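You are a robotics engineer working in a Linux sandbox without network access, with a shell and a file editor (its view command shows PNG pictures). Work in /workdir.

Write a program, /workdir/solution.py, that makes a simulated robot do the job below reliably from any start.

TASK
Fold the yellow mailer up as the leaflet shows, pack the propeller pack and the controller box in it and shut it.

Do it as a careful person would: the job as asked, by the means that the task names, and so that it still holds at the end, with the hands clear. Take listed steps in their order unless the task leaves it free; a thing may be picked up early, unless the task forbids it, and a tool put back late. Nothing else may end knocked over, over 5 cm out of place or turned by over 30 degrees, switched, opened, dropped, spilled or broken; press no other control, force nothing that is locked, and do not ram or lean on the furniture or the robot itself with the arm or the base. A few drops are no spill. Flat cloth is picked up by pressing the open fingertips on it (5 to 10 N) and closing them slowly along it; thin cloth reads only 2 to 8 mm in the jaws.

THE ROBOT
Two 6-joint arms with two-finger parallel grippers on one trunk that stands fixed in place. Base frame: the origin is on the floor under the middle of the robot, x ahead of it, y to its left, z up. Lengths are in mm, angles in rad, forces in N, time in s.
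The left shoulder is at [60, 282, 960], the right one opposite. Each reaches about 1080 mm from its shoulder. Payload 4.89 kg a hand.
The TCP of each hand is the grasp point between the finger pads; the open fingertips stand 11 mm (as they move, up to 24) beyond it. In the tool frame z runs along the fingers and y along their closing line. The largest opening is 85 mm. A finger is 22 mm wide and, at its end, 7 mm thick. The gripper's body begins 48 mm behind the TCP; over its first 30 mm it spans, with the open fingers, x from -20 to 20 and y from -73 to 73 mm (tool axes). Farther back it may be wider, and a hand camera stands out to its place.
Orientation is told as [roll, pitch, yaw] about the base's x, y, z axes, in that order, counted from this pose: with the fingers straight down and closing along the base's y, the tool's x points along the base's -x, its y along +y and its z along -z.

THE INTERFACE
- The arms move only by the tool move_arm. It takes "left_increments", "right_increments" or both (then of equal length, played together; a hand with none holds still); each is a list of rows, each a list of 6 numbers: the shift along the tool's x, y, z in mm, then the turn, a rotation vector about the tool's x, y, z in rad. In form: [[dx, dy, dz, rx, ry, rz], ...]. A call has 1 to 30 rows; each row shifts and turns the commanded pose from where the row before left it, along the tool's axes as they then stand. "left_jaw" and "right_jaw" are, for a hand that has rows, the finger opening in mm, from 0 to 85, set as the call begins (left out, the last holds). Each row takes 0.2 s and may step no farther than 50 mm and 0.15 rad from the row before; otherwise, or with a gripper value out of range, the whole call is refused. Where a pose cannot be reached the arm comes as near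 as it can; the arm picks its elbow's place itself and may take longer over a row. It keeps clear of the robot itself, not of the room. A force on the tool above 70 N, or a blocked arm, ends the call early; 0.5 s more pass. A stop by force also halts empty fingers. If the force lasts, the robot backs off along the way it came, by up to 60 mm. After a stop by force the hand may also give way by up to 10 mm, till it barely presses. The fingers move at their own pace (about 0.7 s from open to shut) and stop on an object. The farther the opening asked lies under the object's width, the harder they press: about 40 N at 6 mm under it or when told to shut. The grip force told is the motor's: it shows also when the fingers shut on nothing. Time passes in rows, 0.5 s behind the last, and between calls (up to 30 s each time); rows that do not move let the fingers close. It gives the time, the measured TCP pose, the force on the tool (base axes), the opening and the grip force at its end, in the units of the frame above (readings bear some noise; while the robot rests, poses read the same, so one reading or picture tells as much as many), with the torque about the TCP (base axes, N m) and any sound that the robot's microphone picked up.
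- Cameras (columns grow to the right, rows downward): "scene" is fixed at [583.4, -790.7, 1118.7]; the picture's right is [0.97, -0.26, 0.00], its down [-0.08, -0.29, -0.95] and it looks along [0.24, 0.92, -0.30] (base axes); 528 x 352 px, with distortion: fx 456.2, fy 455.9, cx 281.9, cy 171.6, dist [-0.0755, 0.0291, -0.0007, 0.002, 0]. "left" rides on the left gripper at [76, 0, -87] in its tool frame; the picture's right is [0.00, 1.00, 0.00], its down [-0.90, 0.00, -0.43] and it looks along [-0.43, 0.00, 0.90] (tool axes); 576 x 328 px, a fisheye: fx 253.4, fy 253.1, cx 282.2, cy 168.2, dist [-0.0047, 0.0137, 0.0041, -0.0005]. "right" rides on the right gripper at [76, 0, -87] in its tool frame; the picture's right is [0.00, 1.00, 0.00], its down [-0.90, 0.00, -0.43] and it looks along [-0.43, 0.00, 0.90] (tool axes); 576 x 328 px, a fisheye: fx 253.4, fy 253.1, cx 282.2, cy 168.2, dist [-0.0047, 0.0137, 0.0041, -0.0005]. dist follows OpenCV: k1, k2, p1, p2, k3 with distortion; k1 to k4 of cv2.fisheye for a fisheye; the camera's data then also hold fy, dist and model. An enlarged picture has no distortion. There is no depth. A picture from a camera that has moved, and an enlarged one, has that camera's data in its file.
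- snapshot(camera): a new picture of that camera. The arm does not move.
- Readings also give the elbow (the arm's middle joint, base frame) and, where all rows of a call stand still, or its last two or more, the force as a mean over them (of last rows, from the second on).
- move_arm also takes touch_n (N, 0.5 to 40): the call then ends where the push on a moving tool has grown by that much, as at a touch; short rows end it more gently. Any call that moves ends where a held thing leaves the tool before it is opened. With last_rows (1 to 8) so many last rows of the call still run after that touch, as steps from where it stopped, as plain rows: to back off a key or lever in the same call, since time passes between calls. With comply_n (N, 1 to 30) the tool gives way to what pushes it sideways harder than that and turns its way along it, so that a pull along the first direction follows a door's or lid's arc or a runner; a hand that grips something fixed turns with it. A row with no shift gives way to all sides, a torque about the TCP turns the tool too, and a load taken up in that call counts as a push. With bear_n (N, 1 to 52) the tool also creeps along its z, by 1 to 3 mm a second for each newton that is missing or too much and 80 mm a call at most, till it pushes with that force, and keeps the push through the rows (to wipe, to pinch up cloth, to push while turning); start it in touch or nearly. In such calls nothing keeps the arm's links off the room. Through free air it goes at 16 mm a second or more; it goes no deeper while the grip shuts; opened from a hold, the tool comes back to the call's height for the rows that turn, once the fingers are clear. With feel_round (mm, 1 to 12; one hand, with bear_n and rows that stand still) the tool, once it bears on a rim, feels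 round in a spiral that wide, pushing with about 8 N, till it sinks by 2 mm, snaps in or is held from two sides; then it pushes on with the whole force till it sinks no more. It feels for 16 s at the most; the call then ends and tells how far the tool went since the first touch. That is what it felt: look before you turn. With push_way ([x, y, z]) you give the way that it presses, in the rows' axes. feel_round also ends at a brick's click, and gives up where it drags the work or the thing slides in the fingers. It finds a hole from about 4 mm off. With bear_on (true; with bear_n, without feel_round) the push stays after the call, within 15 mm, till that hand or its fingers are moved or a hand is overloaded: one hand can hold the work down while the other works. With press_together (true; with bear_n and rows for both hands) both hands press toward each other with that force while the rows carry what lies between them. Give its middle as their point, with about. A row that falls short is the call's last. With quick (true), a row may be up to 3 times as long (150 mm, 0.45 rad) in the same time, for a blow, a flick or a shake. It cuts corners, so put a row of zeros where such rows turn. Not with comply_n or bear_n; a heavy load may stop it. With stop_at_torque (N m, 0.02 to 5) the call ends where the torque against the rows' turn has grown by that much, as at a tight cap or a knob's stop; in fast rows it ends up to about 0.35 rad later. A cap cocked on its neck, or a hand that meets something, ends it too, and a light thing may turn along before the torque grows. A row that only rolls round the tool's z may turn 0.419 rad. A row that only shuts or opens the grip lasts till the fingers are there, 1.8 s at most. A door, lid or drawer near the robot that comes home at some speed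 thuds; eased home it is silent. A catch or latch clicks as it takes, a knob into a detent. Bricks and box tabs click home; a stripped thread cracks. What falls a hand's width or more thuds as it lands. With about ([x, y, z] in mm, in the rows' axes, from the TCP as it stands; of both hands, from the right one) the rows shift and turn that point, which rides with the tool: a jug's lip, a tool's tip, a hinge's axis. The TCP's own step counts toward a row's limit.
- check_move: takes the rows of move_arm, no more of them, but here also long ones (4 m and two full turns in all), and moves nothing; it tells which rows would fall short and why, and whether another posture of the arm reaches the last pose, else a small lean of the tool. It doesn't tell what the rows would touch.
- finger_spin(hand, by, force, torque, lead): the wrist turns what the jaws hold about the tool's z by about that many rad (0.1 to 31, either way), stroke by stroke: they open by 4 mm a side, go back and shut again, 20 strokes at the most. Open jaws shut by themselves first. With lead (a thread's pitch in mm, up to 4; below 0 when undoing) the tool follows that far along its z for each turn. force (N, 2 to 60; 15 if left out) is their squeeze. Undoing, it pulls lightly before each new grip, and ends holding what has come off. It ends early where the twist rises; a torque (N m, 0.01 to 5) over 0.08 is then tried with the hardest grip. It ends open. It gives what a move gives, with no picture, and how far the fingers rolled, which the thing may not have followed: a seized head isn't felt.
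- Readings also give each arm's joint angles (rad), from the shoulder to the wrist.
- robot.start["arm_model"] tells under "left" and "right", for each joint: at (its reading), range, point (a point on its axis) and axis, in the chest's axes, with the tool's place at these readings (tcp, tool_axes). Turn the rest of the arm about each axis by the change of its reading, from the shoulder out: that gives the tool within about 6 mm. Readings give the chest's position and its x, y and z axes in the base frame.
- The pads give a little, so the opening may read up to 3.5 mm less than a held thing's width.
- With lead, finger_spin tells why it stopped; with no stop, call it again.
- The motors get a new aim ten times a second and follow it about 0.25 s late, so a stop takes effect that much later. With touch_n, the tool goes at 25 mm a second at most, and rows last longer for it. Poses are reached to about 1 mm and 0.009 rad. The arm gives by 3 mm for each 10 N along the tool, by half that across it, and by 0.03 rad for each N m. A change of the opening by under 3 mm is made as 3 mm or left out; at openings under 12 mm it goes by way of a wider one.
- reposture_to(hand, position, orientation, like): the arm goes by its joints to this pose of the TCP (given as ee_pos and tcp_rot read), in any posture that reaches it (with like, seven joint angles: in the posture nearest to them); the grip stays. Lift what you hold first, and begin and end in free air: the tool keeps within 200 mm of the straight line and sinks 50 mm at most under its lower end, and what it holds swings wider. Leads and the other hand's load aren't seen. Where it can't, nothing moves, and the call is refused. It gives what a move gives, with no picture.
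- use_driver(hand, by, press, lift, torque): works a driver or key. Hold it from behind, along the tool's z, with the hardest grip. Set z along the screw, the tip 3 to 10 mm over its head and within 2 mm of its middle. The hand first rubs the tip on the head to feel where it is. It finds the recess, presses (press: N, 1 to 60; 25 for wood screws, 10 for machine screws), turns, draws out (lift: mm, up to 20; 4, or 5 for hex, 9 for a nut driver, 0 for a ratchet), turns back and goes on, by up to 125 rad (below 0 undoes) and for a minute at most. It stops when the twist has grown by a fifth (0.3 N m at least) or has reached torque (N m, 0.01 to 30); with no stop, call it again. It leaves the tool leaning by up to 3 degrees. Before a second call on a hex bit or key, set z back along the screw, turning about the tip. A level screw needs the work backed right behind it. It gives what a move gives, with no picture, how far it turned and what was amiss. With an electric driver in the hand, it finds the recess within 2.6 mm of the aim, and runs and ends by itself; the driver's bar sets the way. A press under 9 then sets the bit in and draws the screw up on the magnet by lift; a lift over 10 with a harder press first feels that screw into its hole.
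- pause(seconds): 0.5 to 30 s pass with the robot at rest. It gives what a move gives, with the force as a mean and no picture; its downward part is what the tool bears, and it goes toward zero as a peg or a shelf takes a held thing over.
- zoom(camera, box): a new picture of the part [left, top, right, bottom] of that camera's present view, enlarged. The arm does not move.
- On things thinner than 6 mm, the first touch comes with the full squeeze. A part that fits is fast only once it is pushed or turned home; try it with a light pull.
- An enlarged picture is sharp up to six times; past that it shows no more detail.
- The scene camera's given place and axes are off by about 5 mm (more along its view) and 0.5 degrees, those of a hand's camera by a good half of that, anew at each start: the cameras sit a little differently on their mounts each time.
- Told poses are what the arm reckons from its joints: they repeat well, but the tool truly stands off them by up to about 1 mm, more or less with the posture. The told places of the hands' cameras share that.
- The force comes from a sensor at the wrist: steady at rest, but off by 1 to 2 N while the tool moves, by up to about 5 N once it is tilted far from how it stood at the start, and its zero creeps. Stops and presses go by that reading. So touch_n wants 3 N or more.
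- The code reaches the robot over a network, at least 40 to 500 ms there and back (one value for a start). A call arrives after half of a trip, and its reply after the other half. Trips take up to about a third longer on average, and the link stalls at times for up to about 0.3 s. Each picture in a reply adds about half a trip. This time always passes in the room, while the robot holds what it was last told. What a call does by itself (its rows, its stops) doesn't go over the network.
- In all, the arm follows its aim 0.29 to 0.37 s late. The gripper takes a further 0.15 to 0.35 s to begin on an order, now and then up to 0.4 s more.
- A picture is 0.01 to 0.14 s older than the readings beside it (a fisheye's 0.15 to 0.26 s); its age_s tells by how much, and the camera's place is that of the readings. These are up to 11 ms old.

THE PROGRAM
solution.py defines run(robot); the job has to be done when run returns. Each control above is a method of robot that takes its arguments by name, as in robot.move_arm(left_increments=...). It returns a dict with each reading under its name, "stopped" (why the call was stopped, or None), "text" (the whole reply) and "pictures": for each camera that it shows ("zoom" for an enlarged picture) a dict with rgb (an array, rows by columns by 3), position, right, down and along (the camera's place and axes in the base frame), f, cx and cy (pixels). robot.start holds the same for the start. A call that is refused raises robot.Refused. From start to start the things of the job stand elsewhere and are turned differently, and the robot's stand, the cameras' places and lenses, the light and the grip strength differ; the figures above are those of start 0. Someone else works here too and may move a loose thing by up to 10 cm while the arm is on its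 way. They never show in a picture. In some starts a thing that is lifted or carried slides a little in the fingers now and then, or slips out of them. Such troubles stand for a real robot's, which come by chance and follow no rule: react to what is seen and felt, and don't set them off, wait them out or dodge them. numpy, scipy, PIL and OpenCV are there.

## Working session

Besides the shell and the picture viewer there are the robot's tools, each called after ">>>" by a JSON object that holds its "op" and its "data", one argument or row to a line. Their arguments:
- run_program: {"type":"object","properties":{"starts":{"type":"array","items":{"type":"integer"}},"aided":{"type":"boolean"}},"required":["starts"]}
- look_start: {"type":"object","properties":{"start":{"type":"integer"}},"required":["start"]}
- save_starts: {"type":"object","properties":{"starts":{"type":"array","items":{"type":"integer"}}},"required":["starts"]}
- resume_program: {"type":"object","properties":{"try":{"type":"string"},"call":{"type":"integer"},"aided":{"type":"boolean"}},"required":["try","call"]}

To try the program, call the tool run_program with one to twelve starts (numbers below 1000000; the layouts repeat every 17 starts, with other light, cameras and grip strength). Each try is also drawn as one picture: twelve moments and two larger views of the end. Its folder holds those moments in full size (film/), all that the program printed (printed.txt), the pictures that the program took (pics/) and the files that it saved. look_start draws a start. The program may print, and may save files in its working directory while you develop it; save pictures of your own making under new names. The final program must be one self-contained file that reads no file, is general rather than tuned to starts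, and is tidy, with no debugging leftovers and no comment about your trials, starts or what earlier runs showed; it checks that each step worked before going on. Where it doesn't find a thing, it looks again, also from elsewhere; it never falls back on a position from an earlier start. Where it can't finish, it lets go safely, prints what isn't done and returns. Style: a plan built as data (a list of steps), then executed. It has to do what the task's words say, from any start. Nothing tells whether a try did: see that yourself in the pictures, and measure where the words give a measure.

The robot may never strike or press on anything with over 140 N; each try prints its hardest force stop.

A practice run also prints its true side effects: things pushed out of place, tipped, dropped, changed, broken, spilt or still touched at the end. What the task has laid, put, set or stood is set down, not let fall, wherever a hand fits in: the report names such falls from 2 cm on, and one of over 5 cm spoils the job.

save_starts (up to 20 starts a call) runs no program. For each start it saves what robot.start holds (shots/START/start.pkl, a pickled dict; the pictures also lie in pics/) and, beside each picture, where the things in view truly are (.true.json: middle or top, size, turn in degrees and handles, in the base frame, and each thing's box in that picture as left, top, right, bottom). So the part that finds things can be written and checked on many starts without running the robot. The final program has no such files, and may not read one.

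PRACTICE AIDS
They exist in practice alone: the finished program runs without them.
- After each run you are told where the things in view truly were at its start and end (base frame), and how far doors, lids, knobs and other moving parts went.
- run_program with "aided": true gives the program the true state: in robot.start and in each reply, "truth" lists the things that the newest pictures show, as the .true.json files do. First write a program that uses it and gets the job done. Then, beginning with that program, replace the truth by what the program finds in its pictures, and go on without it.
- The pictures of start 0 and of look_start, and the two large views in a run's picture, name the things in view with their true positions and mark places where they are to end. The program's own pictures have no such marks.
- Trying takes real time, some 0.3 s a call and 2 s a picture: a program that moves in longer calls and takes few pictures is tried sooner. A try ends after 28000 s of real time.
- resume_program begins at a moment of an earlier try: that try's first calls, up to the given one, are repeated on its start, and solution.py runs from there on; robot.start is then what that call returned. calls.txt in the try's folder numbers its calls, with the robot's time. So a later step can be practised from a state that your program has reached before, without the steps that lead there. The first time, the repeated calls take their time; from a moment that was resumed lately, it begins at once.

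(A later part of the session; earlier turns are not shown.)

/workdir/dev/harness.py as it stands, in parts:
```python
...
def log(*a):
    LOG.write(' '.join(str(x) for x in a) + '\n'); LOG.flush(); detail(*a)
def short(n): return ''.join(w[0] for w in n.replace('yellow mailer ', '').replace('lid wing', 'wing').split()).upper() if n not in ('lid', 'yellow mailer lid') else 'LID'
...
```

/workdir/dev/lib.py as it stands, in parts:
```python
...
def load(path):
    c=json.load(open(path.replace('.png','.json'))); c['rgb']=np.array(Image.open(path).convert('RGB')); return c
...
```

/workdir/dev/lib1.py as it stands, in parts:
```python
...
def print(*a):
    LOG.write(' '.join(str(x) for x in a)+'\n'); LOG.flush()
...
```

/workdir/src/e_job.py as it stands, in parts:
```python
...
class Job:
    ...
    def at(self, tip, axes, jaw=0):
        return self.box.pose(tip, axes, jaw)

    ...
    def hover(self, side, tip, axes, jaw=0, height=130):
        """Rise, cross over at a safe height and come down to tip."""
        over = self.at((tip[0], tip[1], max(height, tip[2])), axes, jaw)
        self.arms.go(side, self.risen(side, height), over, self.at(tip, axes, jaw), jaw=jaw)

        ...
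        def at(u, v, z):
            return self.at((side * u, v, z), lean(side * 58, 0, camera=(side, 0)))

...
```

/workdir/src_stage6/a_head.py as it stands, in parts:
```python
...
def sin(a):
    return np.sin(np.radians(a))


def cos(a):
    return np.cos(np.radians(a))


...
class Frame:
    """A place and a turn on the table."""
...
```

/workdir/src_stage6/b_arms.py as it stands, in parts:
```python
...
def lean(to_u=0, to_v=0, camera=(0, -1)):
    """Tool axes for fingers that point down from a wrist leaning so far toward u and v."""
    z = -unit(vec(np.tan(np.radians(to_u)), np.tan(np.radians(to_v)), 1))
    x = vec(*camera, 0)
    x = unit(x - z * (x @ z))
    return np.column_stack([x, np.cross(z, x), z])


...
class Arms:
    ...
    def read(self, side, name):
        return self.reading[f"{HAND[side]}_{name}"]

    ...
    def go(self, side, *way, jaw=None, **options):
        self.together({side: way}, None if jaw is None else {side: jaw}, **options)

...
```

```bash
cd /workdir && cat src/d_eyes.py; cat dev/mk.py; cat dev/sum.sh; cat dev/last.sh; cat dev/dry.py
```

```text
# ---------------------------------------------------------------- the eyes

PLAN_X, PLAN_Y = np.arange(450, 1150, 2.0), np.arange(-560, 720, 2.0)     # the grid of a plan of the table


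def ramp(values, low, high):
    return np.clip((values - low) / (high - low), 0, 1)


class View:
    """A picture from a hand's fisheye: how much of each colour its pixels hold, and where things show in it."""

    def __init__(self, picture, mount):
        self.picture, self.mount = picture, mount
        rgb = picture["rgb"].astype(np.float32)
        least = rgb.min(axis=2)
        red, green, blue = np.moveaxis(rgb / np.median(rgb[least >= np.percentile(least, 90)], axis=0), 2, 0)
        total = red + green + blue + 0.15
        self.share = {"yellow": ramp((np.minimum(red, green) - blue) / total, 0.07, 0.17),
                      "green": ramp((green - np.maximum(red, blue)) / total, 0.02, 0.08),
                      "blue": ramp((blue - np.maximum(red, green)) / total, 0.03, 0.10)}
        coloured = np.maximum.reduce(list(self.share.values()))
        self.share["white"] = ramp(np.minimum.reduce([red, green, blue]), 0.42, 0.55) * (1 - coloured)
        # What is dark may be a hand that hides things, and the items may hide the mailer that they lie in.
        self.known = dict.fromkeys(self.share, np.maximum(ramp(total, 1.2, 1.6), coloured))
        items = cv2.morphologyEx(self.share["green"] + self.share["blue"], cv2.MORPH_CLOSE, np.ones((31, 31))) > 0.5
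        self.known["yellow"] = np.maximum(self.known["white"] * ~items, self.share["yellow"])
        self.share["yellow"][ndimage.binary_erosion(ndimage.binary_fill_holes(self.share["yellow"] > 0.5))] = 1

    def project(self, points):
        picture = self.picture
        axes = np.column_stack([picture[name] for name in ("right", "down", "along")])
        seen = (np.asarray(points) - picture["position"]) @ axes - self.mount[:3]
        seen = seen @ Rotation.from_rotvec(self.mount[3:], degrees=True).as_matrix()
        radius = np.hypot(seen[..., 0], seen[..., 1]) + 1e-9
        angle = np.arctan2(radius, seen[..., 2])
        bent = angle * np.polyval([*picture["dist"][3::-1], 1], angle ** 2) / radius
        return seen[..., :2] * bent[..., None] * (picture["f"], picture["fy"]) + (picture["cx"], picture["cy"])

    def draw(self, faces):
        """How much of each pixel these faces would cover."""
        drawn, corners = np.zeros_like(self.share["white"]), self.project(np.vstack(faces))
        low = np.clip(corners.min(axis=0) - 1, 0, np.subtract(drawn.shape[::-1], 1)).astype(int)
        high = np.clip(corners.max(axis=0) + 2, low + 1, drawn.shape[::-1]).astype(int)
        fine = np.zeros((high - low)[::-1] * 4, np.uint8)
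        corners = np.round(((corners - low) * 4 + 1.5) * 16).astype(np.int32)
        for face in np.split(corners, np.cumsum([len(face) for face in faces[:-1]])):
            cv2.fillPoly(fine, [face], 255, shift=4)
        drawn[low[1]:high[1], low[0]:high[0]] = cv2.resize(fine, None, fx=0.25, fy=0.25, interpolation=cv2.INTER_AREA)
        return drawn / 255

    def plan(self, layer, height):
        """A layer of the picture as it would lie at this height over the table."""
        x, y = np.meshgrid(PLAN_X, PLAN_Y, indexing="ij")
        pixels = self.project(np.dstack([x, y, np.full_like(x, TABLE + height)])).astype(np.float32)
        return cv2.remap(layer, pixels, None, cv2.INTER_LINEAR)


def plan_of(views, colour, height=0):
    """How much of a colour these views show at each place over the table."""
    known = sum(view.plan(view.known[colour], height) for view in views)
    return sum(view.plan(view.known[colour] * view.share[colour], height) for view in views) / (known + 0.1)


def covered(faces):
    """The places of a plan that lie under these faces."""
    plan = np.zeros((len(PLAN_X), len(PLAN_Y)), np.uint8)
    for face in faces:
        cv2.fillPoly(plan, [np.int32((face[:, 1::-1] - (PLAN_Y[0], PLAN_X[0])) / 2)], 1)
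    return plan > 0


def patches(plan):
    """The points (x, y) of each patch in a plan, the largest first."""
    labels, count = ndimage.label(plan)
    found = [np.argwhere(labels == label) for label in range(1, count + 1)]
    return [np.column_stack([PLAN_X[cells[:, 0]], PLAN_Y[cells[:, 1]]]) for cells in sorted(found, key=len)[::-1]]


def differences(views, drawings, colour):
    """Pictures of drawing less colour; glare and print take colour from an item, so a lack counts little there."""
    gaps = [view.known[colour] * (drawn - view.share[colour]) for view, drawn in zip(views, drawings)]
    return gaps if colour == "yellow" else [np.minimum(gap, 0.35 * gap) for gap in gaps]


def misfit(views, drawings, colour):
    return sum(np.abs(gap).sum() for gap in differences(views, drawings, colour))


def agreement(views, drawings, colour):
    """Of what can be seen at and round the drawn thing, the part where the drawings and the colour agree."""
    right = wrong = 0
    for view, drawn, gap in zip(views, drawings, differences(views, drawings, colour)):
        right += (view.known[colour] * np.minimum(drawn, view.share[colour])).sum()
        wrong += (np.abs(gap) * cv2.dilate(drawn, np.ones((15, 15)))).sum()
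    return right / (right + wrong + 50)


def fit(errors_at, spread, blurs=(10, 5, 5, 2.5, 2.5, 1.2, 1.2)):
    """The offsets, each of about its spread at most, that make the pictures from errors_at(offsets) least."""
    spread = np.asarray(spread, float)
    offsets, probes = np.zeros(len(spread)), np.diag(np.minimum(spread, 1.5))

    def blurred(offsets, blur):
        pictures = [cv2.GaussianBlur(picture, (0, 0), blur) for picture in errors_at(offsets)]
        return np.concatenate([picture[::2, ::2].ravel() for picture in pictures])

    for blur in blurs:
        errors = blurred(offsets, blur)
        slopes = np.array([(blurred(offsets + probe / 2, blur) - blurred(offsets - probe / 2, blur)) / probe.max()
                           for probe in probes])
        weighted, prior = slopes / (1 + (errors / 0.3) ** 2), np.diag(0.5 / spread ** 2)
        offsets -= np.linalg.solve(weighted @ slopes.T + prior, weighted @ errors + prior @ offsets)
    return offsets


def mailer_drawings(views, frame, folds):
    faces = mailer_faces(frame, folds)
    return [view.draw(faces) for view in views]


def mailer_misfit(views, frame, folds):
    return misfit(views, mailer_drawings(views, frame, folds), "yellow")


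def fit_mailer(views, guess, folds, loose=()):
    """The mailer's frame and folds, fitted from a guess; only the loose folds may change."""
    def state(offsets):
        return guess.moved(*offsets[:3]), {**folds, **{name: folds[name] + offset
                                                       for name, offset in zip(loose, offsets[3:])}}

    return state(fit(lambda offsets: differences(views, mailer_drawings(views, *state(offsets)), "yellow"),
                     [40, 40, 15] + [8] * len(loose)))


def find_blank(views):
    """The frame of the flat blank, or None."""
    for patch in patches(plan_of(views, "yellow", CARD) > 0.5)[:2]:
        guesses = [Frame(*patch.mean(axis=0), yaw).slid(-48 * Y) for yaw in range(0, 360, 8)]
        frame, _ = fit_mailer(views, min(guesses, key=lambda guess: mailer_misfit(views, guess, {})), {})
        if agreement(views, mailer_drawings(views, frame, {}), "yellow") > 0.85:
            return frame
    return None


def follow_mailer(views, frame, folds, doubted):
    """The frame and folds of a mailer that was last seen about so, or None; the doubted folds may be anything."""
    loose = [name for name in ("back wall", "lid", "front wall") if name in folds and name not in doubted] + doubted
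    shifts = span(-100, 100, 25)
    for guesses in ([frame], [frame.moved(x, y, yaw) for x in shifts for y in shifts for yaw in (-20, 0, 20)]):
        place, angles = min(guesses, key=lambda guess: mailer_misfit(views, guess, folds)), dict(folds)
        for _ in range(2):
            for name in doubted:    # of angles that look alike, the one nearest to the expected is taken
                angles[name] = min([angles[name], *range(-40, 131, 10)], key=lambda angle: abs(angle - folds[name])
                                   + mailer_misfit(views, place, {**angles, name: angle}))
            place, angles = fit_mailer(views, place, angles, loose)
        if agreement(views, mailer_drawings(views, place, angles), "yellow") > 0.88:
            return place, angles
    return None


def item_drawings(views, frame, item, level):
    faces = item_faces(frame, item, level)
    return [view.draw(faces) - view.draw(faces[-1:]) for view in views]


def find_item(views, item, level=0, near=None):
    """The frame of an item that lies flat at about this level, anywhere or near some frame, or None."""
    length, width, height = item.size
    plan = plan_of(views, item.colour, level + height / 2)
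    if near:
        plan *= np.hypot(PLAN_X[:, None] - near.origin[0], PLAN_Y - near.origin[1]) < 110
    grid = np.dstack(np.meshgrid(*[np.arange(-50, 51) * 2.0] * 2, [TABLE], indexing="ij"))
    matches = []
    for yaw in range(0, 180, 10):
        beyond = (np.abs(Frame(0, 0, yaw).local(grid)) - (length / 2, width / 2, 1e3)).max(axis=2)
        score = cv2.filter2D(plan, -1, np.select([beyond < 3, beyond < 20], [1.0, -1.0]))
        row, column = np.unravel_index(score.argmax(), score.shape)
        matches.append((score.max(), PLAN_X[row], PLAN_Y[column], yaw))
    guesses = [Frame(*max(matches)[1:]).moved(0, 0, turn) for turn in range(0, 360, 90)]
    for way in (Y, X):
        guesses = [min((guess.slid(way * far) for guess in guesses for far in span(-24, 24, 4)),
                       key=lambda frame: misfit(views, item_drawings(views, frame, item, level), item.colour))]

    def errors(offsets):
        return differences(views, item_drawings(views, guesses[0].moved(*offsets), item, level), item.colour)

    frame = guesses[0].moved(*fit(errors, (20, 20, 20), blurs=(4, 3, 2, 1.2, 1.2)))
    return frame if agreement(views, item_drawings(views, frame, item, level), item.colour) > 0.5 else None


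def find_edge(views):
    """The x of the table's near edge, where the dark floor gives way to white, or None."""
    white = sum(view.plan(view.share["white"], 0) for view in views)
    rise = np.diff(white[:, np.abs(PLAN_Y) < 400].mean(axis=1), prepend=np.inf) / len(views)
    rise = ndimage.gaussian_filter1d(np.clip(rise, 0, None), 1)
    near = np.abs(PLAN_X - PLAN_X[rise.argmax()]) < 7
    return np.average(PLAN_X[near], weights=rise[near]) if rise[near].sum() > 0.2 else None


def calibrate(views, frame):
    """Fit how the cameras sit on the hands to these views of the flat blank; gives the blank's frame."""
    mounts = list({id(view.mount): view.mount for view in views}.values())

    def errors(offsets):
        for mount, values in zip(mounts, np.split(offsets[3:], len(mounts))):
            mount[:] = values * (1, 1, 1, 0.2, 0.2, 0.2)
        return differences(views, mailer_drawings(views, frame.moved(*offsets[:3]), {}), "yellow")

    offsets = fit(errors, [20, 20, 10] + [2, 2, 2, 1.2, 1.2, 1.2] * len(mounts), blurs=(3, 1.5, 1.2))
    errors(offsets)
    return frame.moved(*offsets[:3])
"""mk.py [RUNDIR-prefix STATE] < script : builds a dev solution.py (e.g. mk.py 036_start3 12)"""
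import sys,glob,pickle,re,pickletools
src=''.join(open(f).read() for f in sorted(glob.glob('src/*.py')))
state=b''; p={}
if len(sys.argv)>1:
    d=glob.glob(f'runs/{sys.argv[1]}*')[0]; start=int(d.split('start')[1].split('_')[0])
    p=dict(pickle.load(open(f'shots/{start%17}/start.pkl','rb'))['pictures']['scene']); p['shape']=p.pop('rgb').shape[:2]
    state=open(f'{d}/state_{sys.argv[2]}.pkl','rb').read()
    print(d,'resume call',[a for o,a,_ in pickletools.genops(state) if o.name.startswith('BININT')][0])
open('solution.py','w').write(src+open('dev/harness.py').read()+f'\nSCENE={pickle.dumps(p)!r}\nSTATE={state!r}\n'+sys.stdin.read())
#!/bin/bash
# sum.sh RUNNO : troubles and ends of each start
for d in /workdir/runs/$1_*/; do echo "== $(basename $d) $(grep -c . ${d}log.txt) lines; last $(grep '^\[' ${d}log.txt | tail -1)"; awk '/^\[/{s=$0} /TROUBLE|FAILED|fmax|dbg|stopped|reach|thud|fall/ && !/side_wall.*left the tool/{if(s){print s; s=""} print}' ${d}log.txt | cut -c1-200 | sed -E 's/ [LR][FB]E=(89|90)//g; s/ [LR]OW=90//g; s/ FW=(89|90)//; s/ [LR](WT=9[3-5]|IW=8[4-7])//g; s/; the commanded pose.*//; s/\[array.*//' | head -${N:-14}; tail -3 ${d}printed.txt; done
#!/bin/bash
# last.sh [cols width] : log of the newest run + montage of its zooms
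d=$(ls -d /workdir/runs/*/ | tail -1); echo $d; cat ${d}log.txt | cut -c1-260 | sed -E 's/ [LR][FB]E=(89|90)//g; s/ [LR]OW=90//g; s/ FW=(89|90)//; s/ [LR](WT=9[45]|IW=8[45])//g; s/; the commanded pose is now the measured one//' | tail -${N:-70}; tail -5 ${d}printed.txt
rm -f /tmp/m.png; python3 /workdir/dev/mont.py ${1:-3} ${2:-440} $(ls ${d}pics/*zoom.png | tail -${K:-12}) 2>/dev/null
"""dry.py [edge y] < script : kinematics-only run of a script; reports reach and wrist margins per call"""
import sys, glob; sys.path.insert(0, '/workdir/dev')
exec(''.join(open(f).read() for f in sorted(glob.glob('/workdir/src/*.py'))))
from kin import Arm
import inspect
np.set_printoptions(precision=2, suppress=True, linewidth=200)
def log(*a): pass
YLIM = 9999; ELIM = 0.45
class Fake:
    class Refused(Exception): pass
    def __init__(s):
        s.arm = {h: Arm(0, h) for h in ('left', 'right')}; s.q = {h: a.q0 for h, a in s.arm.items()}
        s.pose = {h: a.fk(a.q0)[:2] for h, a in s.arm.items()}; s.jaw = dict(left=85, right=85); s.start = s.reply(); s.rows = 0
    def reply(s):
        r = dict(stopped=None, text='')
        for h, (p, R) in s.pose.items():
            r[h + '_ee_pos'] = p; r[h + '_tcp_rot'] = Rotation.from_matrix(R @ np.diag([-1., 1, -1])).as_euler('xyz')
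            r[h + '_grip_width'] = s.jaw[h]; r[h + '_force'] = [0, 0, 30]; r[h + '_joint angles'] = s.q[h]
        return r
    def pause(s, **k): return s.reply()
    def move_arm(s, **k):
        where = [f'{f.function}:{f.lineno}' for f in inspect.stack()[2:6] if f.function not in ('go', 'move', '<module>', 'script')]
        for h in s.arm:
            s.jaw[h] = k.get(h + '_jaw', s.jaw[h]); Q = []; E = 0; YM = 0; YP = None
            for row in k.get(h + '_increments', []):
                assert np.linalg.norm(row[:3]) <= 50 and np.linalg.norm(row[3:]) <= 0.15
                p, R = s.pose[h]; s.pose[h] = (p + R @ row[:3], R @ Rotation.from_rotvec(row[3:]).as_matrix())
                s.q[h], e = s.arm[h].ik(s.pose[h], s.q[h]); Q.append(s.q[h]); E = max(E, e); YM = max(YM, np.abs(s.arm[h].fk(s.q[h])[2][:, 1]).max()); YP = s.arm[h].fk(s.q[h])[2] if YM == np.abs(s.arm[h].fk(s.q[h])[2][:, 1]).max() else YP
            if Q:
                Q = np.array(Q); s.rows += len(Q); el, w2, w3 = Q[:, 3].min(), np.abs(np.sin(Q[:, 5])).min(), np.abs(Q[:, 6]).max()
                if h == 'left' and YM > YLIM: print(h, where[-2:], f'ymax {YM:.0f} joint', np.abs(YP[:, 1]).argmax(), YP[np.abs(YP[:, 1]).argmax()].round())
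                if E > 0.5 or el < ELIM or w2 < 0.35 or w3 > 2.8: print(h, where, f'err {E:.0f} elbow {el:.2f} sinw2 {w2:.2f} w3 {w3:.2f}')
        return s.reply()
def require(*a): pass
def find_item(views, item, level=0, near=None):
    j = views[0]
    if near is j.box: return j.berth(1, item) if item in j.done else None
    return j.items[item]
class Dry(Job):
    def debug(s, *a, **k): pass
    def angles(s, *a): pass
    def view(s, side): return s
    def fetch(s, side, item): s.done.append(item); return Job.fetch(s, side, item)
    def inspect(s, side, expected=None, **k):
        s.hover(side, (side * 110, 0, 260), lean(side * 18, 0, camera=(side, 0)), height=260); s.folds.update({k: np.mean(v) for k, v in (expected or {}).items()}); return [s]
    def steps(s, first=0, last=99):
        for step in PLAN[first:last + 1]: attempt(s, step)
exec(sys.stdin.read())
for edge, y in [(600, 40), (650, 40)] if len(sys.argv) < 2 else [tuple(map(float, a.split(','))) for a in sys.argv[1:]]:
    j = Dry(Fake()); j.edge = edge; j.done = []; j.box = Frame(edge + 70, y, -90); j.items = {CONTROLLER: Frame(edge + 230, -300, 0), PROPELLERS: Frame(edge + 200, 420, 0)}
    print('edge', edge, 'y', y); script(j); print(' rows', j.robot.rows)
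```

```bash
cd /workdir && cat dev/harness.py; ls runs | tail -22; diff src_stage6/e_job.py src/e_job.py
```

```text
# ================================================================ dev harness
import pickle, time, io, traceback
np.set_printoptions(precision=1, suppress=True, linewidth=200)
LOG = open('log.txt', 'w'); LOG2 = open('detail.txt', 'w')
def detail(*a):
    LOG2.write(' '.join(str(x) for x in a) + '\n'); LOG2.flush()
def log(*a):
    LOG.write(' '.join(str(x) for x in a) + '\n'); LOG.flush(); detail(*a)
def short(n): return ''.join(w[0] for w in n.replace('yellow mailer ', '').replace('lid wing', 'wing').split()).upper() if n not in ('lid', 'yellow mailer lid') else 'LID'
class Spy:
    def __init__(s, r, n): s.r = r; s.start = r.start; s.Refused = r.Refused; s.n = n; s.T = {}; s.fmax = 0
    def __getattr__(s, name):
        def f(**k):
            r = getattr(s.r, name)(**k); s.n += 1
            if name in ('snapshot', 'zoom'): s.T.update({t['name']: t for t in r.get('truth') or []}); return r
            s.T = {}
            extra = [l[:110] for l in r['text'].split('\n') if not l.startswith(('t:', 'left_', 'right_', 'chest')) and 'joints allow' not in l and 'changed by as much' not in l]
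            hs = ''.join(h[0].upper() for h in ('left', 'right') if h + '_increments' in k)
            s.fmax = max(s.fmax, np.linalg.norm(r['left_force']), np.linalg.norm(r['right_force']))
            where = [x.name + ':' + str(x.lineno) for x in traceback.extract_stack() if x.name not in ('f', 'go', 'move', 'together', 'nudge')][-1]
            detail(f"  #{s.n} {r['t']} {where} {hs} FL {r['left_force']} w{r['left_grip_width']} FR {r['right_force']} w{r['right_grip_width']}")
            if extra: log(f'      #{s.n} {where}', *extra)
            return r
        return f
class PK(pickle.Pickler):
    def persistent_id(s, o):
        return o.__name__ if isinstance(o, type) and globals().get(o.__name__) is o else None
class UPK(pickle.Unpickler):
    def persistent_load(s, i):
        return type('I', (tuple,), {'__new__': lambda c, *a: CONTROLLER if a[1] == 'blue' else PROPELLERS}) if i == 'Item' else globals()[i]
def off(f, t, p=360): return np.r_[f.origin[:2] - t['centre'][:2], wrap(f.yaw - t['yaw'], p)]
class Dev(Job):
    def truth(self):
        T = self.robot.T; m = T.get('yellow mailer')
        A = sorted((short(n), t['now']) for n, t in T.items() if 'now' in t and abs(t['now']) > 2.5 and (abs(t['now'] - 90) > 2.5 or 'lid' in n or 'tuck' in n))
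        return ' '.join(f'{n}={a:.0f}' for n, a in A) + (f" box {m['centre'][:2]} {m['yaw']} tilt {m['tilt']} err {off(self.box, m)}" if m and self.box else '')
    def debug(self, size=0.17):
        p = self.robot.start['pictures']['scene'] if 'scene' in self.robot.start['pictures'] else pickle.loads(SCENE)
        d = (self.box or Frame(700, 40, 0)).world((0, 20, 60)) - p['position']; z = d @ p['along']
        cx, cy = p['cx'] + p['f'] * (d @ p['right']) / z, p['cy'] + p['f'] * (d @ p['down']) / z
        h = p['f'] * size * 1000 / z; H, W = p['shape']  if 'shape' in p else p['rgb'].shape[:2]
        try:
            self.robot.zoom(camera='scene', box=[int(max(0, cx - h * 1.3)), int(max(0, cy - h * .87)), int(min(W, cx + h * 1.3)), int(min(H, cy + h * .87))])
        except self.robot.Refused: self.robot.snapshot(camera='scene')
        log('    dbg', self.truth(), [self.box.local(self.arms.tip(s)) for s in HAND] if self.box else '')
    def angles(self, cam='scene'):
        self.robot.snapshot(camera=cam); log('    ang', self.truth())
    def inspect(self, side, expected={}):
        try: return Job.inspect(self, side, expected)
        finally: log(f'    #{self.robot.n} saw', ' '.join(f'{short(n)}={self.folds.get(n, -99):.0f}' for n in {**{k: 0 for k in ('back wall', 'lid', 'front wall') if k in self.folds}, **(expected or {})}), '|', self.truth())
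    def search(self, what, find, views=(), least=1):
        r = Job.search(self, what, find, views, least); t = self.robot.T.get('yellow mailer' if what == 'blank' else what)
        if isinstance(r[0], Frame): log('    found', what, r[0].origin[:2], f'{r[0].yaw:.0f}', 'err', t and off(r[0], t, 180), len(r[1]), 'views')
        else: log(f'    found edge {r[0]:.1f}')
        return r
    def trace(self, side, way, labels=None):
        rob = self.arms.robot; self.arms.robot = rob.r; out = []
        for i, p in enumerate(way):
            self.arms.go(side, p); rob.n += 1
            out.append(f"{labels[i] if labels is not None else i:.0f}:" + ','.join(f'{x:.0f}' for x in np.array(self.arms.read(side, 'force')) @ self.box.axes))
        self.arms.robot = rob; log('    trace uvz', ' '.join(out))
    def save(self, name):
        st = {k: v for k, v in self.__dict__.items() if k not in ('robot', 'arms')}
        with open(f'state_{name}.pkl', 'wb') as f: PK(f).dump((self.robot.n, st, {k: v for k, v in self.arms.__dict__.items() if k not in ('robot', 'reading')}))
    def steps(self, first=0, last=99, tries=1):
        for i, step in list(enumerate(PLAN))[first:last + 1]:
            self.save(i); log(f'[{i}] @{self.robot.n} {step.action.__name__}', *[getattr(a, 'colour', a) for a in step.arguments])
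            for n in range(tries):
                try:
                    self.attempt = n; attempt(self, step); break
                except Failed as e:
                    log('  TROUBLE', e); self.debug()
                    if n == tries - 1: raise
                    self.withdraw()
            if self.robot.fmax > 45: log(f'    fmax {self.robot.fmax:.0f}')
            self.robot.fmax = 0
        self.save(i + 1); log(f'[{i + 1}] @{self.robot.n} end')
_find_item = find_item
def find_item(views, item, level=0, near=None):
    f = _find_item(views, item, level, near)
    if near: t = SPY[0].T.get(item.name); log('    item', item.colour, level, f and f.origin[:2], f and round(f.yaw), 'err', f and t and off(f, t, 180), f and np.round(near.local(f.origin)[:2]))
    return f
SPY = []
def run(robot):
    n, st, ar = UPK(io.BytesIO(STATE)).load() if STATE else (0, {}, {})
    job = Dev(Spy(robot, n)); job.__dict__.update(st); job.arms.__dict__.update(ar)
    SPY.append(job.robot)
    try:
        script(job)
    except Failed as e:
        log('FAILED', e)
def skip_calls(job, n):
    """The next n robot calls were already replayed by the resume."""
    real = job.robot; left = [n]
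    class S:
        def __getattr__(s, name):
            if left[0] <= 0: return getattr(real, name)
            def f(**k): left[0] -= 1; real.n += 1; return dict(real.start, stopped=None, text='')
            return f
    job.arms.robot = S()
055_start24
055_start27
055_start29
055_start32
056_start34
056_start35
056_start36
056_start38
056_start39
056_start42
056_start43
056_start45
056_start47
056_start48
056_start50
057_start42
058_start42
059_start42
060_start42
061_start42
062_start42
063_start42
277c277
<         flat, peak = self.folds.get("back wall", 0) < 45, 155 + self.attempt
---
>         flat, peak = self.folds.get("back wall", 0) < 45, 158 + self.attempt
```

```bash
cd /workdir; sed -n 1,60p runs/056_start42/detail.txt | cut -c1-200; python3 - <<'E'
import json,glob
f=sorted(glob.glob('/workdir/shots/8/pics/*.true.json'))[0]
for t in json.load(open(f)) if isinstance(json.load(open(f)),list) else json.load(open(f))['things']: print(t)
E
```

```text
[0] @0 survey
  #1 2.5 views_from:574 LR FL [0.1, -0.2, -0.5] w0.0 FR [0.0, 0.1, -0.6] w0.0
  #4 7.5 views_from:574 LR FL [-0.1, 0.6, -0.7] w0.0 FR [-0.2, 0.0, -0.6] w0.0
  #7 12.5 views_from:574 LR FL [0.0, -0.1, -0.9] w0.0 FR [0.3, -0.1, -0.1] w0.0
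    found blank [721.5  56.1] 283 err [ 0.5 -0.9  0.2] 6 views
    found edge 598.1
    found controller box [ 910.8 -124.7] 192 err [ 0.8 -0.7 -0.2] 6 views
    found propeller pack [772.8 347.8] 350 err [ 0.8 -0.2  0.6] 6 views
[1] @9 park blue
  #10 22.5 pick:628 R FL [0.0, -0.2, -0.4] w0.0 FR [-0.3, -0.2, -0.3] w0.0
  #11 26.1 pick:635 R FL [0.6, -0.5, -0.5] w0.0 FR [0.0, 0.4, -0.2] w84.7
    found controller box [ 908.3 -123.7] 191 err [-1.7  0.3 -0.6] 1 views
  #13 28.9 grasp:650 R FL [0.5, -0.5, -0.2] w0.0 FR [-0.2, 0.3, 0.4] w73.9
  #14 30.2 grasp:652 R FL [0.5, -0.8, -0.4] w0.0 FR [0.2, 0.2, 0.4] w73.9
  #15 32.6 grasp:654 R FL [0.2, -0.5, -0.7] w0.0 FR [0.5, 0.2, 0.1] w51.6
  #16 33.7 carry:660 R FL [0.7, 0.0, -0.8] w0.0 FR [0.7, 0.0, -0.5] w51.6
  #17 36.6 carry:660 R FL [0.4, 0.3, -0.6] w0.0 FR [0.5, 0.4, -0.2] w51.6
  #18 38.1 carry:660 R FL [0.2, 0.1, -0.3] w0.0 FR [0.4, 0.1, -0.4] w51.6
  #19 40.1 carry:660 R FL [0.4, 0.0, -0.5] w0.0 FR [0.5, -0.1, 0.6] w51.6
  #20 42.2 set_down:670 R FL [0.5, 0.0, -0.5] w0.0 FR [0.2, 0.3, 0.8] w59.2
  #21 44.7 set_down:672 R FL [0.5, -0.3, -0.4] w0.0 FR [0.1, -0.2, -0.3] w59.2
[2] @21 park green
[3] @21 align
  #22 48.9 align:734 LR FL [0.5, -0.3, -0.9] w0.0 FR [0.4, -0.1, 0.0] w0.0
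  #23 50.4 align:736 LR FL [-0.4, -0.5, 5.4] w0.0 FR [-1.2, -0.6, 7.7] w0.0
  #24 55.7 align:737 LR FL [1.5, 2.1, 5.9] w0.0 FR [3.2, 2.4, 7.6] w0.0
  #25 59.2 views_from:574 LR FL [0.7, -0.4, -0.9] w0.0 FR [0.2, -0.6, -0.6] w0.0
    found blank [667.4 -11.4] 268 err [-0.6 -0.4 -0.3] 2 views
[4] @27 survey
  #28 63.4 views_from:574 LR FL [0.3, 0.2, -0.9] w0.0 FR [0.6, 0.2, -0.1] w0.0
  #31 68.5 views_from:574 LR FL [0.2, 0.2, -0.6] w0.0 FR [0.4, 0.5, -0.5] w0.0
  #34 73.5 views_from:574 LR FL [0.7, -0.2, -0.1] w0.0 FR [0.3, -0.1, 0.1] w0.0
    found blank [667.3 -11.8] 268 err [-0.7 -0.8 -0.3] 6 views
    found edge 599.2
    found controller box [ 800.8 -380.4] 180 err [ 0.8 -0.4 -0.3] 6 views
    found propeller pack [771.9 347. ] 350 err [-0.1 -1.   0.5] 6 views
[5] @36 park blue
[6] @36 park green
[7] @36 align
[8] @36 back_wall
  #37 82.9 hover:519 R FL [0.1, -0.2, -0.5] w0.0 FR [0.1, -0.1, 0.2] w0.0
  #38 85.7 back_wall:761 R FL [0.3, -0.2, -0.8] w0.0 FR [0.6, -0.4, 2.9] w0.0
  #39 90.2 back_wall:763 L FL [3.5, 1.9, -1.0] w0.0 FR [-1.7, -0.3, 1.6] w0.0
  #40 92.7 back_wall:764 R FL [1.3, 1.2, -1.5] w0.0 FR [0.4, -0.2, -0.5] w0.0
  #41 94.9 hover:519 R FL [1.2, 1.2, -1.5] w0.0 FR [0.4, -0.3, 0.8] w85.3
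  #42 97.2 press:529 R FL [1.8, 1.4, -2.0] w0.0 FR [-4.2, -5.3, 29.5] w85.5
  #43 104.1 back_wall:769 L FL [2.1, 6.0, 11.7] w0.0 FR [1.8, -7.1, 26.2] w86.4
  #44 105.4 back_wall:769 L FL [2.2, 5.1, 17.9] w0.0 FR [2.4, -7.1, 25.2] w86.4
  #45 116.2 wait:198  FL [0.2, 5.2, 18.1] w0.0 FR [2.1, -6.7, 26.0] w86.4
  #46 122.8 back_wall:771 L FL [1.0, -1.1, -1.3] w0.0 FR [3.0, -4.2, 26.4] w86.7
  #47 124.1 back_wall:772 R FL [0.7, -1.2, -0.8] w0.0 FR [0.3, -0.5, 0.2] w85.3
  #48 128.7 inspect:606 L FL [0.1, 0.7, -1.0] w0.0 FR [-0.3, -0.7, 0.1] w85.3
  #50 133.3 inspect:606 L FL [0.3, -0.3, -1.1] w0.0 FR [0.0, -0.6, 0.1] w85.3
    #51 saw BW=142 LID=-86 | BW=31 LID=86 TF=-53 box [666.0, -29.0] -107.0 tilt 0 err [-0.1 -0.3  0.7]
  TROUBLE the back wall stands at 142 degrees, the lid stands at -86 degrees
    dbg BW=31 LID=86 TF=-53 box [666.0, -29.0] -107.0 tilt 0 err [-0.1 -0.3  0.7] [array([-121.6,  -80.4,  270.3]), array([-10.9, -31.3,  11.8])]
  #53 139.9 withdraw:563 LR FL [0.4, 0.2, -1.3] w0.0 FR [-0.2, -0.6, 0.1] w85.3
  #54 141.1 withdraw:564 LR FL [0.4, -0.9, -1.3] w0.0 FR [0.4, -0.4, 0.0] w85.3
  #55 143.2 withdraw:565 LR FL [0.5, -0.2, -0.9] w0.0 FR [0.1, -0.3, -0.1] w85.3
  #56 146.2 withdraw:566 LR FL [0.2, -0.2, -0.7] w0.0 FR [0.6, -0.3, 0.0] w85.3
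{'name': 'yellow mailer', 'centre': [721.0, 57.0, 751.0], 'size': [176.0, 103.0, 3.0], 'yaw': -77.0, 'tilt': 0, 'foot_top_z': [750.0, 753.0], 'box': [88, 129, 173, 200]}
{'name': 'propeller pack', 'centre': [772.0, 348.0, 758.0], 'size': [132.0, 46.0, 17.0], 'yaw': -11.0, 'tilt': 0, 'foot_top_z': [750.0, 767.0], 'box': [256, 157, 294, 227]}
{'name': 'yellow mailer inside', 'top': [725.0, 58.0, 753.0], 'size': [132.0, 76.0], 'yaw': -77.0}
{'name': 'controller box', 'centre': [910.0, -124.0, 759.0], 'size': [70.0, 52.0, 18.0], 'yaw': -168.0, 'tilt': 0, 'foot_top_z': [750.0, 768.0], 'box': [77, 219, 108, 251]}
{'name': 'yellow mailer left inner wall', 'centre': [678.0, 241.0, 751.0], 'handles': [[673.0, 264.0, 751.0]], 'moves': 'turns', 'axis': [0.97, 0.23, 0.0], 'pivot': [685.0, 211.0, 751.0], 'now': -0.0, 'shut_open': [90.0, 0.0], 'box': [183, 113, 235, 173]}
{'name': 'yellow mailer left wall top', 'centre': [686.0, 208.0, 751.0], 'moves': 'turns', 'axis': [0.97, 0.23, 0.0], 'pivot': [686.0, 204.0, 751.0], 'now': -0.0, 'shut_open': [90.0, 0.0], 'box': [180, 121, 205, 173]}
{'name': 'yellow mailer left outer wall', 'centre': [694.0, 174.0, 751.0], 'moves': 'turns', 'axis': [0.97, 0.23, 0.0], 'pivot': [701.0, 143.0, 751.0], 'now': -0.0, 'shut_open': [90.0, 0.0], 'box': [150, 120, 202, 182]}
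{'name': 'yellow mailer right front ear', 'centre': [666.0, -66.0, 751.0], 'handles': [[673.0, -82.0, 751.0]], 'moves': 'turns', 'axis': [-0.97, -0.23, 0.0], 'pivot': [659.0, -45.0, 751.0], 'now': -0.0, 'shut_open': [90.0, 0.0], 'box': [67, 127, 90, 158]}
{'name': 'yellow mailer left front ear', 'centre': [617.0, 143.0, 751.0], 'handles': [[617.0, 160.0, 751.0]], 'moves': 'turns', 'axis': [0.97, 0.23, 0.0], 'pivot': [620.0, 121.0, 751.0], 'now': -0.0, 'shut_open': [90.0, 0.0], 'box': [136, 95, 172, 131]}
{'name': 'red plug', 'centre': [651.0, -403.0, 757.0], 'size': [13.0, 13.0, 48.0], 'yaw': 0.0, 'tilt': 89, 'foot_top_z': [749.0, 764.0], 'box': [-4, 143, 5, 150]}
{'name': 'yellow mailer left back ear', 'centre': [776.0, 180.0, 751.0], 'handles': [[768.0, 196.0, 751.0]], 'moves': 'turns', 'axis': [0.97, 0.23, 0.0], 'pivot': [783.0, 159.0, 751.0], 'now': 0.0, 'shut_open': [90.0, 0.0], 'box': [171, 178, 201, 207]}
{'name': 'yellow mailer right inner wall', 'centre': [764.0, -127.0, 751.0], 'handles': [[769.0, -150.0, 751.0]], 'moves': 'turns', 'axis': [-0.97, -0.23, 0.0], 'pivot': [757.0, -97.0, 751.0], 'now': -0.0, 'shut_open': [90.0, 0.0], 'box': [57, 163, 89, 204]}
{'name': 'yellow mailer right wall top', 'centre': [756.0, -94.0, 751.0], 'moves': 'turns', 'axis': [-0.97, -0.23, 0.0], 'pivot': [755.0, -90.0, 751.0], 'now': -0.0, 'shut_open': [90.0, 0.0], 'box': [71, 162, 91, 201]}
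{'name': 'yellow mailer right outer wall', 'centre': [748.0, -60.0, 751.0], 'moves': 'turns', 'axis': [-0.97, -0.23, 0.0], 'pivot': [741.0, -29.0, 751.0], 'now': -0.0, 'shut_open': [90.0, 0.0], 'box': [71, 153, 109, 202]}
{'name': 'yellow mailer front wall', 'centre': [640.0, 38.0, 751.0], 'moves': 'turns', 'axis': [-0.23, 0.97, 0.0], 'pivot': [671.0, 45.0, 751.0], 'now': 0.0, 'shut_open': [90.0, 0.0], 'box': [75, 98, 152, 155]}
{'name': 'yellow plug', 'centre': [714.0, -410.0, 756.0], 'size': [13.0, 13.0, 53.0], 'yaw': 0.0, 'tilt': 89, 'foot_top_z': [749.0, 764.0], 'box': [2, 164, 11, 170]}
```

```bash
cd /workdir && python3 dev/mk.py 056_start42 8 <<'E'
def script(j):
    arms, tipper = j.arms, lean(15, -10)
    def st(tag):
        j.robot.snapshot(camera='scene'); T=j.robot.T; m=T['yellow mailer']
        log(tag, m['centre'], m['yaw'], 'tilt', m['tilt'], 'wing', T.get('yellow mailer left lid wing',{}).get('centre'), 'flap', T.get('yellow mailer tuck flap',{}).get('centre'), {short(n):t['now'] for n,t in T.items() if abs(t.get('now',0))>0.6}, 'FL', arms.read(-1,'force'))
        return m
    j.hover(1, (30, -102, 12), tipper, height=90)
    for dip in (4,2,0,-2,-4,-6,-8,-10):
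        arms.go(1, j.at((30, -102, dip), tipper), step=2, rest=1); st(f'dip {dip}')
    arms.go(1, j.at((30, -102, 10), tipper), step=2); st('flat')
    for k,dip in ((0.32,-6),(0.32,-9),(0.5,-9),(0,-1),(0,-3)):
        m=st('before'); j.box=Frame(m['centre'][0],m['centre'][1],m['yaw'])
        arms.go(1, j.at((30, -102, dip), tipper), step=2, rest=1); st(f'k {k} dip {dip}')
        place, axes = j.at((-54, 51.5+190*cos(4), 1.5+190*sin(4)), lean(-56,-5,camera=(1,k)))
        arms.go(-1, *[(place + j.box.axes @ (-70, 0, z), axes) for z in (120, 2)], (place,axes), jaw=0, rest=2); st('  in')
        arms.go(-1, (place + j.box.axes @ (-70, 0, 2), axes))
        arms.go(1, j.at((30, -102, 10), tipper), step=2)
    st('end')
E
```

```text
runs/056_start42 resume call 36
```

>>> {"op": "resume_program", "data": {
  "try": "056_start42",
  "call": 36,
  "aided": true
}}

```text
start 42: the program ran to its end; ended at 153 s after 55 calls; force stops 0; side effects: none; picture: runs/064_start42/film.png
truly, at the start (base frame, mm): yellow mailer middle [721.0, 57.0, 751.0], turned -77.0 degrees; propeller pack middle [772.0, 348.0, 758.0], turned -11.0 degrees; yellow mailer inside top [725.0, 58.0, 753.0], turned -77.0 degrees; controller box middle [910.0, -124.0, 759.0], turned -168.0 degrees; yellow mailer left inner wall middle [678.0, 241.0, 751.0], turned to -0.0 degrees (shut 90.0, open 0.0); yellow mailer left wall top middle [686.0, 208.0, 751.0], turned to -0.0 degrees (shut 90.0, open 0.0); yellow mailer left front ear middle [617.0, 143.0, 751.0], turned to -0.0 degrees (shut 90.0, open 0.0); yellow mailer left outer wall middle [694.0, 174.0, 751.0], turned to -0.0 degrees (shut 90.0, open 0.0); yellow mailer right front ear middle [666.0, -66.0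, 751.0], turned to -0.0 degrees (shut 90.0, open 0.0); yellow mailer right inner wall middle [764.0, -127.0, 751.0], turned to -0.0 degrees (shut 90.0, open 0.0); yellow mailer right wall top middle [756.0, -94.0, 751.0], turned to -0.0 degrees (shut 90.0, open 0.0); yellow mailer right outer wall middle [748.0, -60.0, 751.0], turned to -0.0 degrees (shut 90.0, open 0.0); yellow mailer front wall middle [640.0, 38.0, 751.0], turned to 0.0 degrees (shut 90.0, open 0.0); yellow mailer left back ear middle [776.0, 180.0, 751.0], turned to 0.0 degrees (shut 90.0, open 0.0); red plug middle [651.0, -403.0, 757.0], turned 0.0 degrees; yellow mailer right back ear middle [825.0, -29.0, 751.0], turned to 0.0 degrees (shut 90.0, open 0.0)
truly, at the end (base frame, mm): yellow mailer middle [665.0, -15.0, 752.0], turned -95.0 degrees; propeller pack middle [772.0, 348.0, 758.0], turned -11.0 degrees; yellow mailer inside top [669.0, -15.0, 753.0], turned -95.0 degrees; controller box middle [800.0, -380.0, 759.0], turned -180.0 degrees; yellow mailer front wall middle [582.0, -9.0, 751.0], turned to -1.2 degrees (shut 90.0, open 0.0); yellow mailer right front ear middle [575.0, -116.0, 751.0], turned to 0.1 degrees (shut 90.0, open 0.0); yellow mailer left lid wing middle [836.0, 72.0, 752.0], turned to -0.2 degrees (shut 90.0, open 0.0); yellow mailer right outer wall middle [655.0, -135.0, 752.0], turned to 0.0 degrees (shut 90.0, open 0.0); yellow mailer tuck flap middle [906.0, -34.0, 752.0], turned to 0.0 degrees (shut 90.0, open 0.0); yellow mailer left front ear middle [592.0, 99.0, 751.0], turned to 0.0 degrees (shut 90.0, open 0.0); yellow mailer right wall top middle [653.0, -169.0, 752.0], turned to 0.0 degrees (shut 90.0, open 0.0); yellow mailer lid middle [829.0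, -28.0, 752.0], turned to 0.1 degrees (shut 90.0, open 0.0); yellow mailer left back ear middle [755.0, 86.0, 752.0], turned to 0.0 degrees (shut 90.0, open 0.0); yellow mailer left outer wall middle [674.0, 105.0, 752.0], turned to -0.1 degrees (shut 90.0, open 0.0); yellow mailer right inner wall middle [650.0, -203.0, 752.0], turned to 0.0 degrees (shut 90.0, open 0.0); yellow mailer back wall middle [748.0, -22.0, 752.0], turned to -0.2 degrees (shut 90.0, open 0.0)
truly, parts that move: yellow mailer left inner wall turns from 90 (shut) to 0 (open) degrees: -0 at the start, -0 to -0 on the way, 0 at the end; yellow mailer left wall top turns from 90 (shut) to 0 (open) degrees: -0 at the start, -0 to -0 on the way, 0 at the end; yellow mailer left front ear turns from 90 (shut) to 0 (open) degrees: -0 at the start, -0 to -0 on the way, 0 at the end; yellow mailer left outer wall turns from 90 (shut) to 0 (open) degrees: -0 at the start, -0.1 to -0 on the way, -0.1 at the end; yellow mailer right front ear turns from 90 (shut) to 0 (open) degrees: -0 at the start, -0 to 0.1 on the way, 0.1 at the end; yellow mailer right inner wall turns from 90 (shut) to 0 (open) degrees: -0 at the start, -0 to -0 on the way, 0 at the end; yellow mailer right wall top turns from 90 (shut) to 0 (open) degrees: -0 at the start, -0 to -0 on the way, 0 at the end; yellow mailer right outer wall turns from 90 (shut) to 0 (open) degrees: -0 at the start, -0.1 to -0 on the way, 0 at the end
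```

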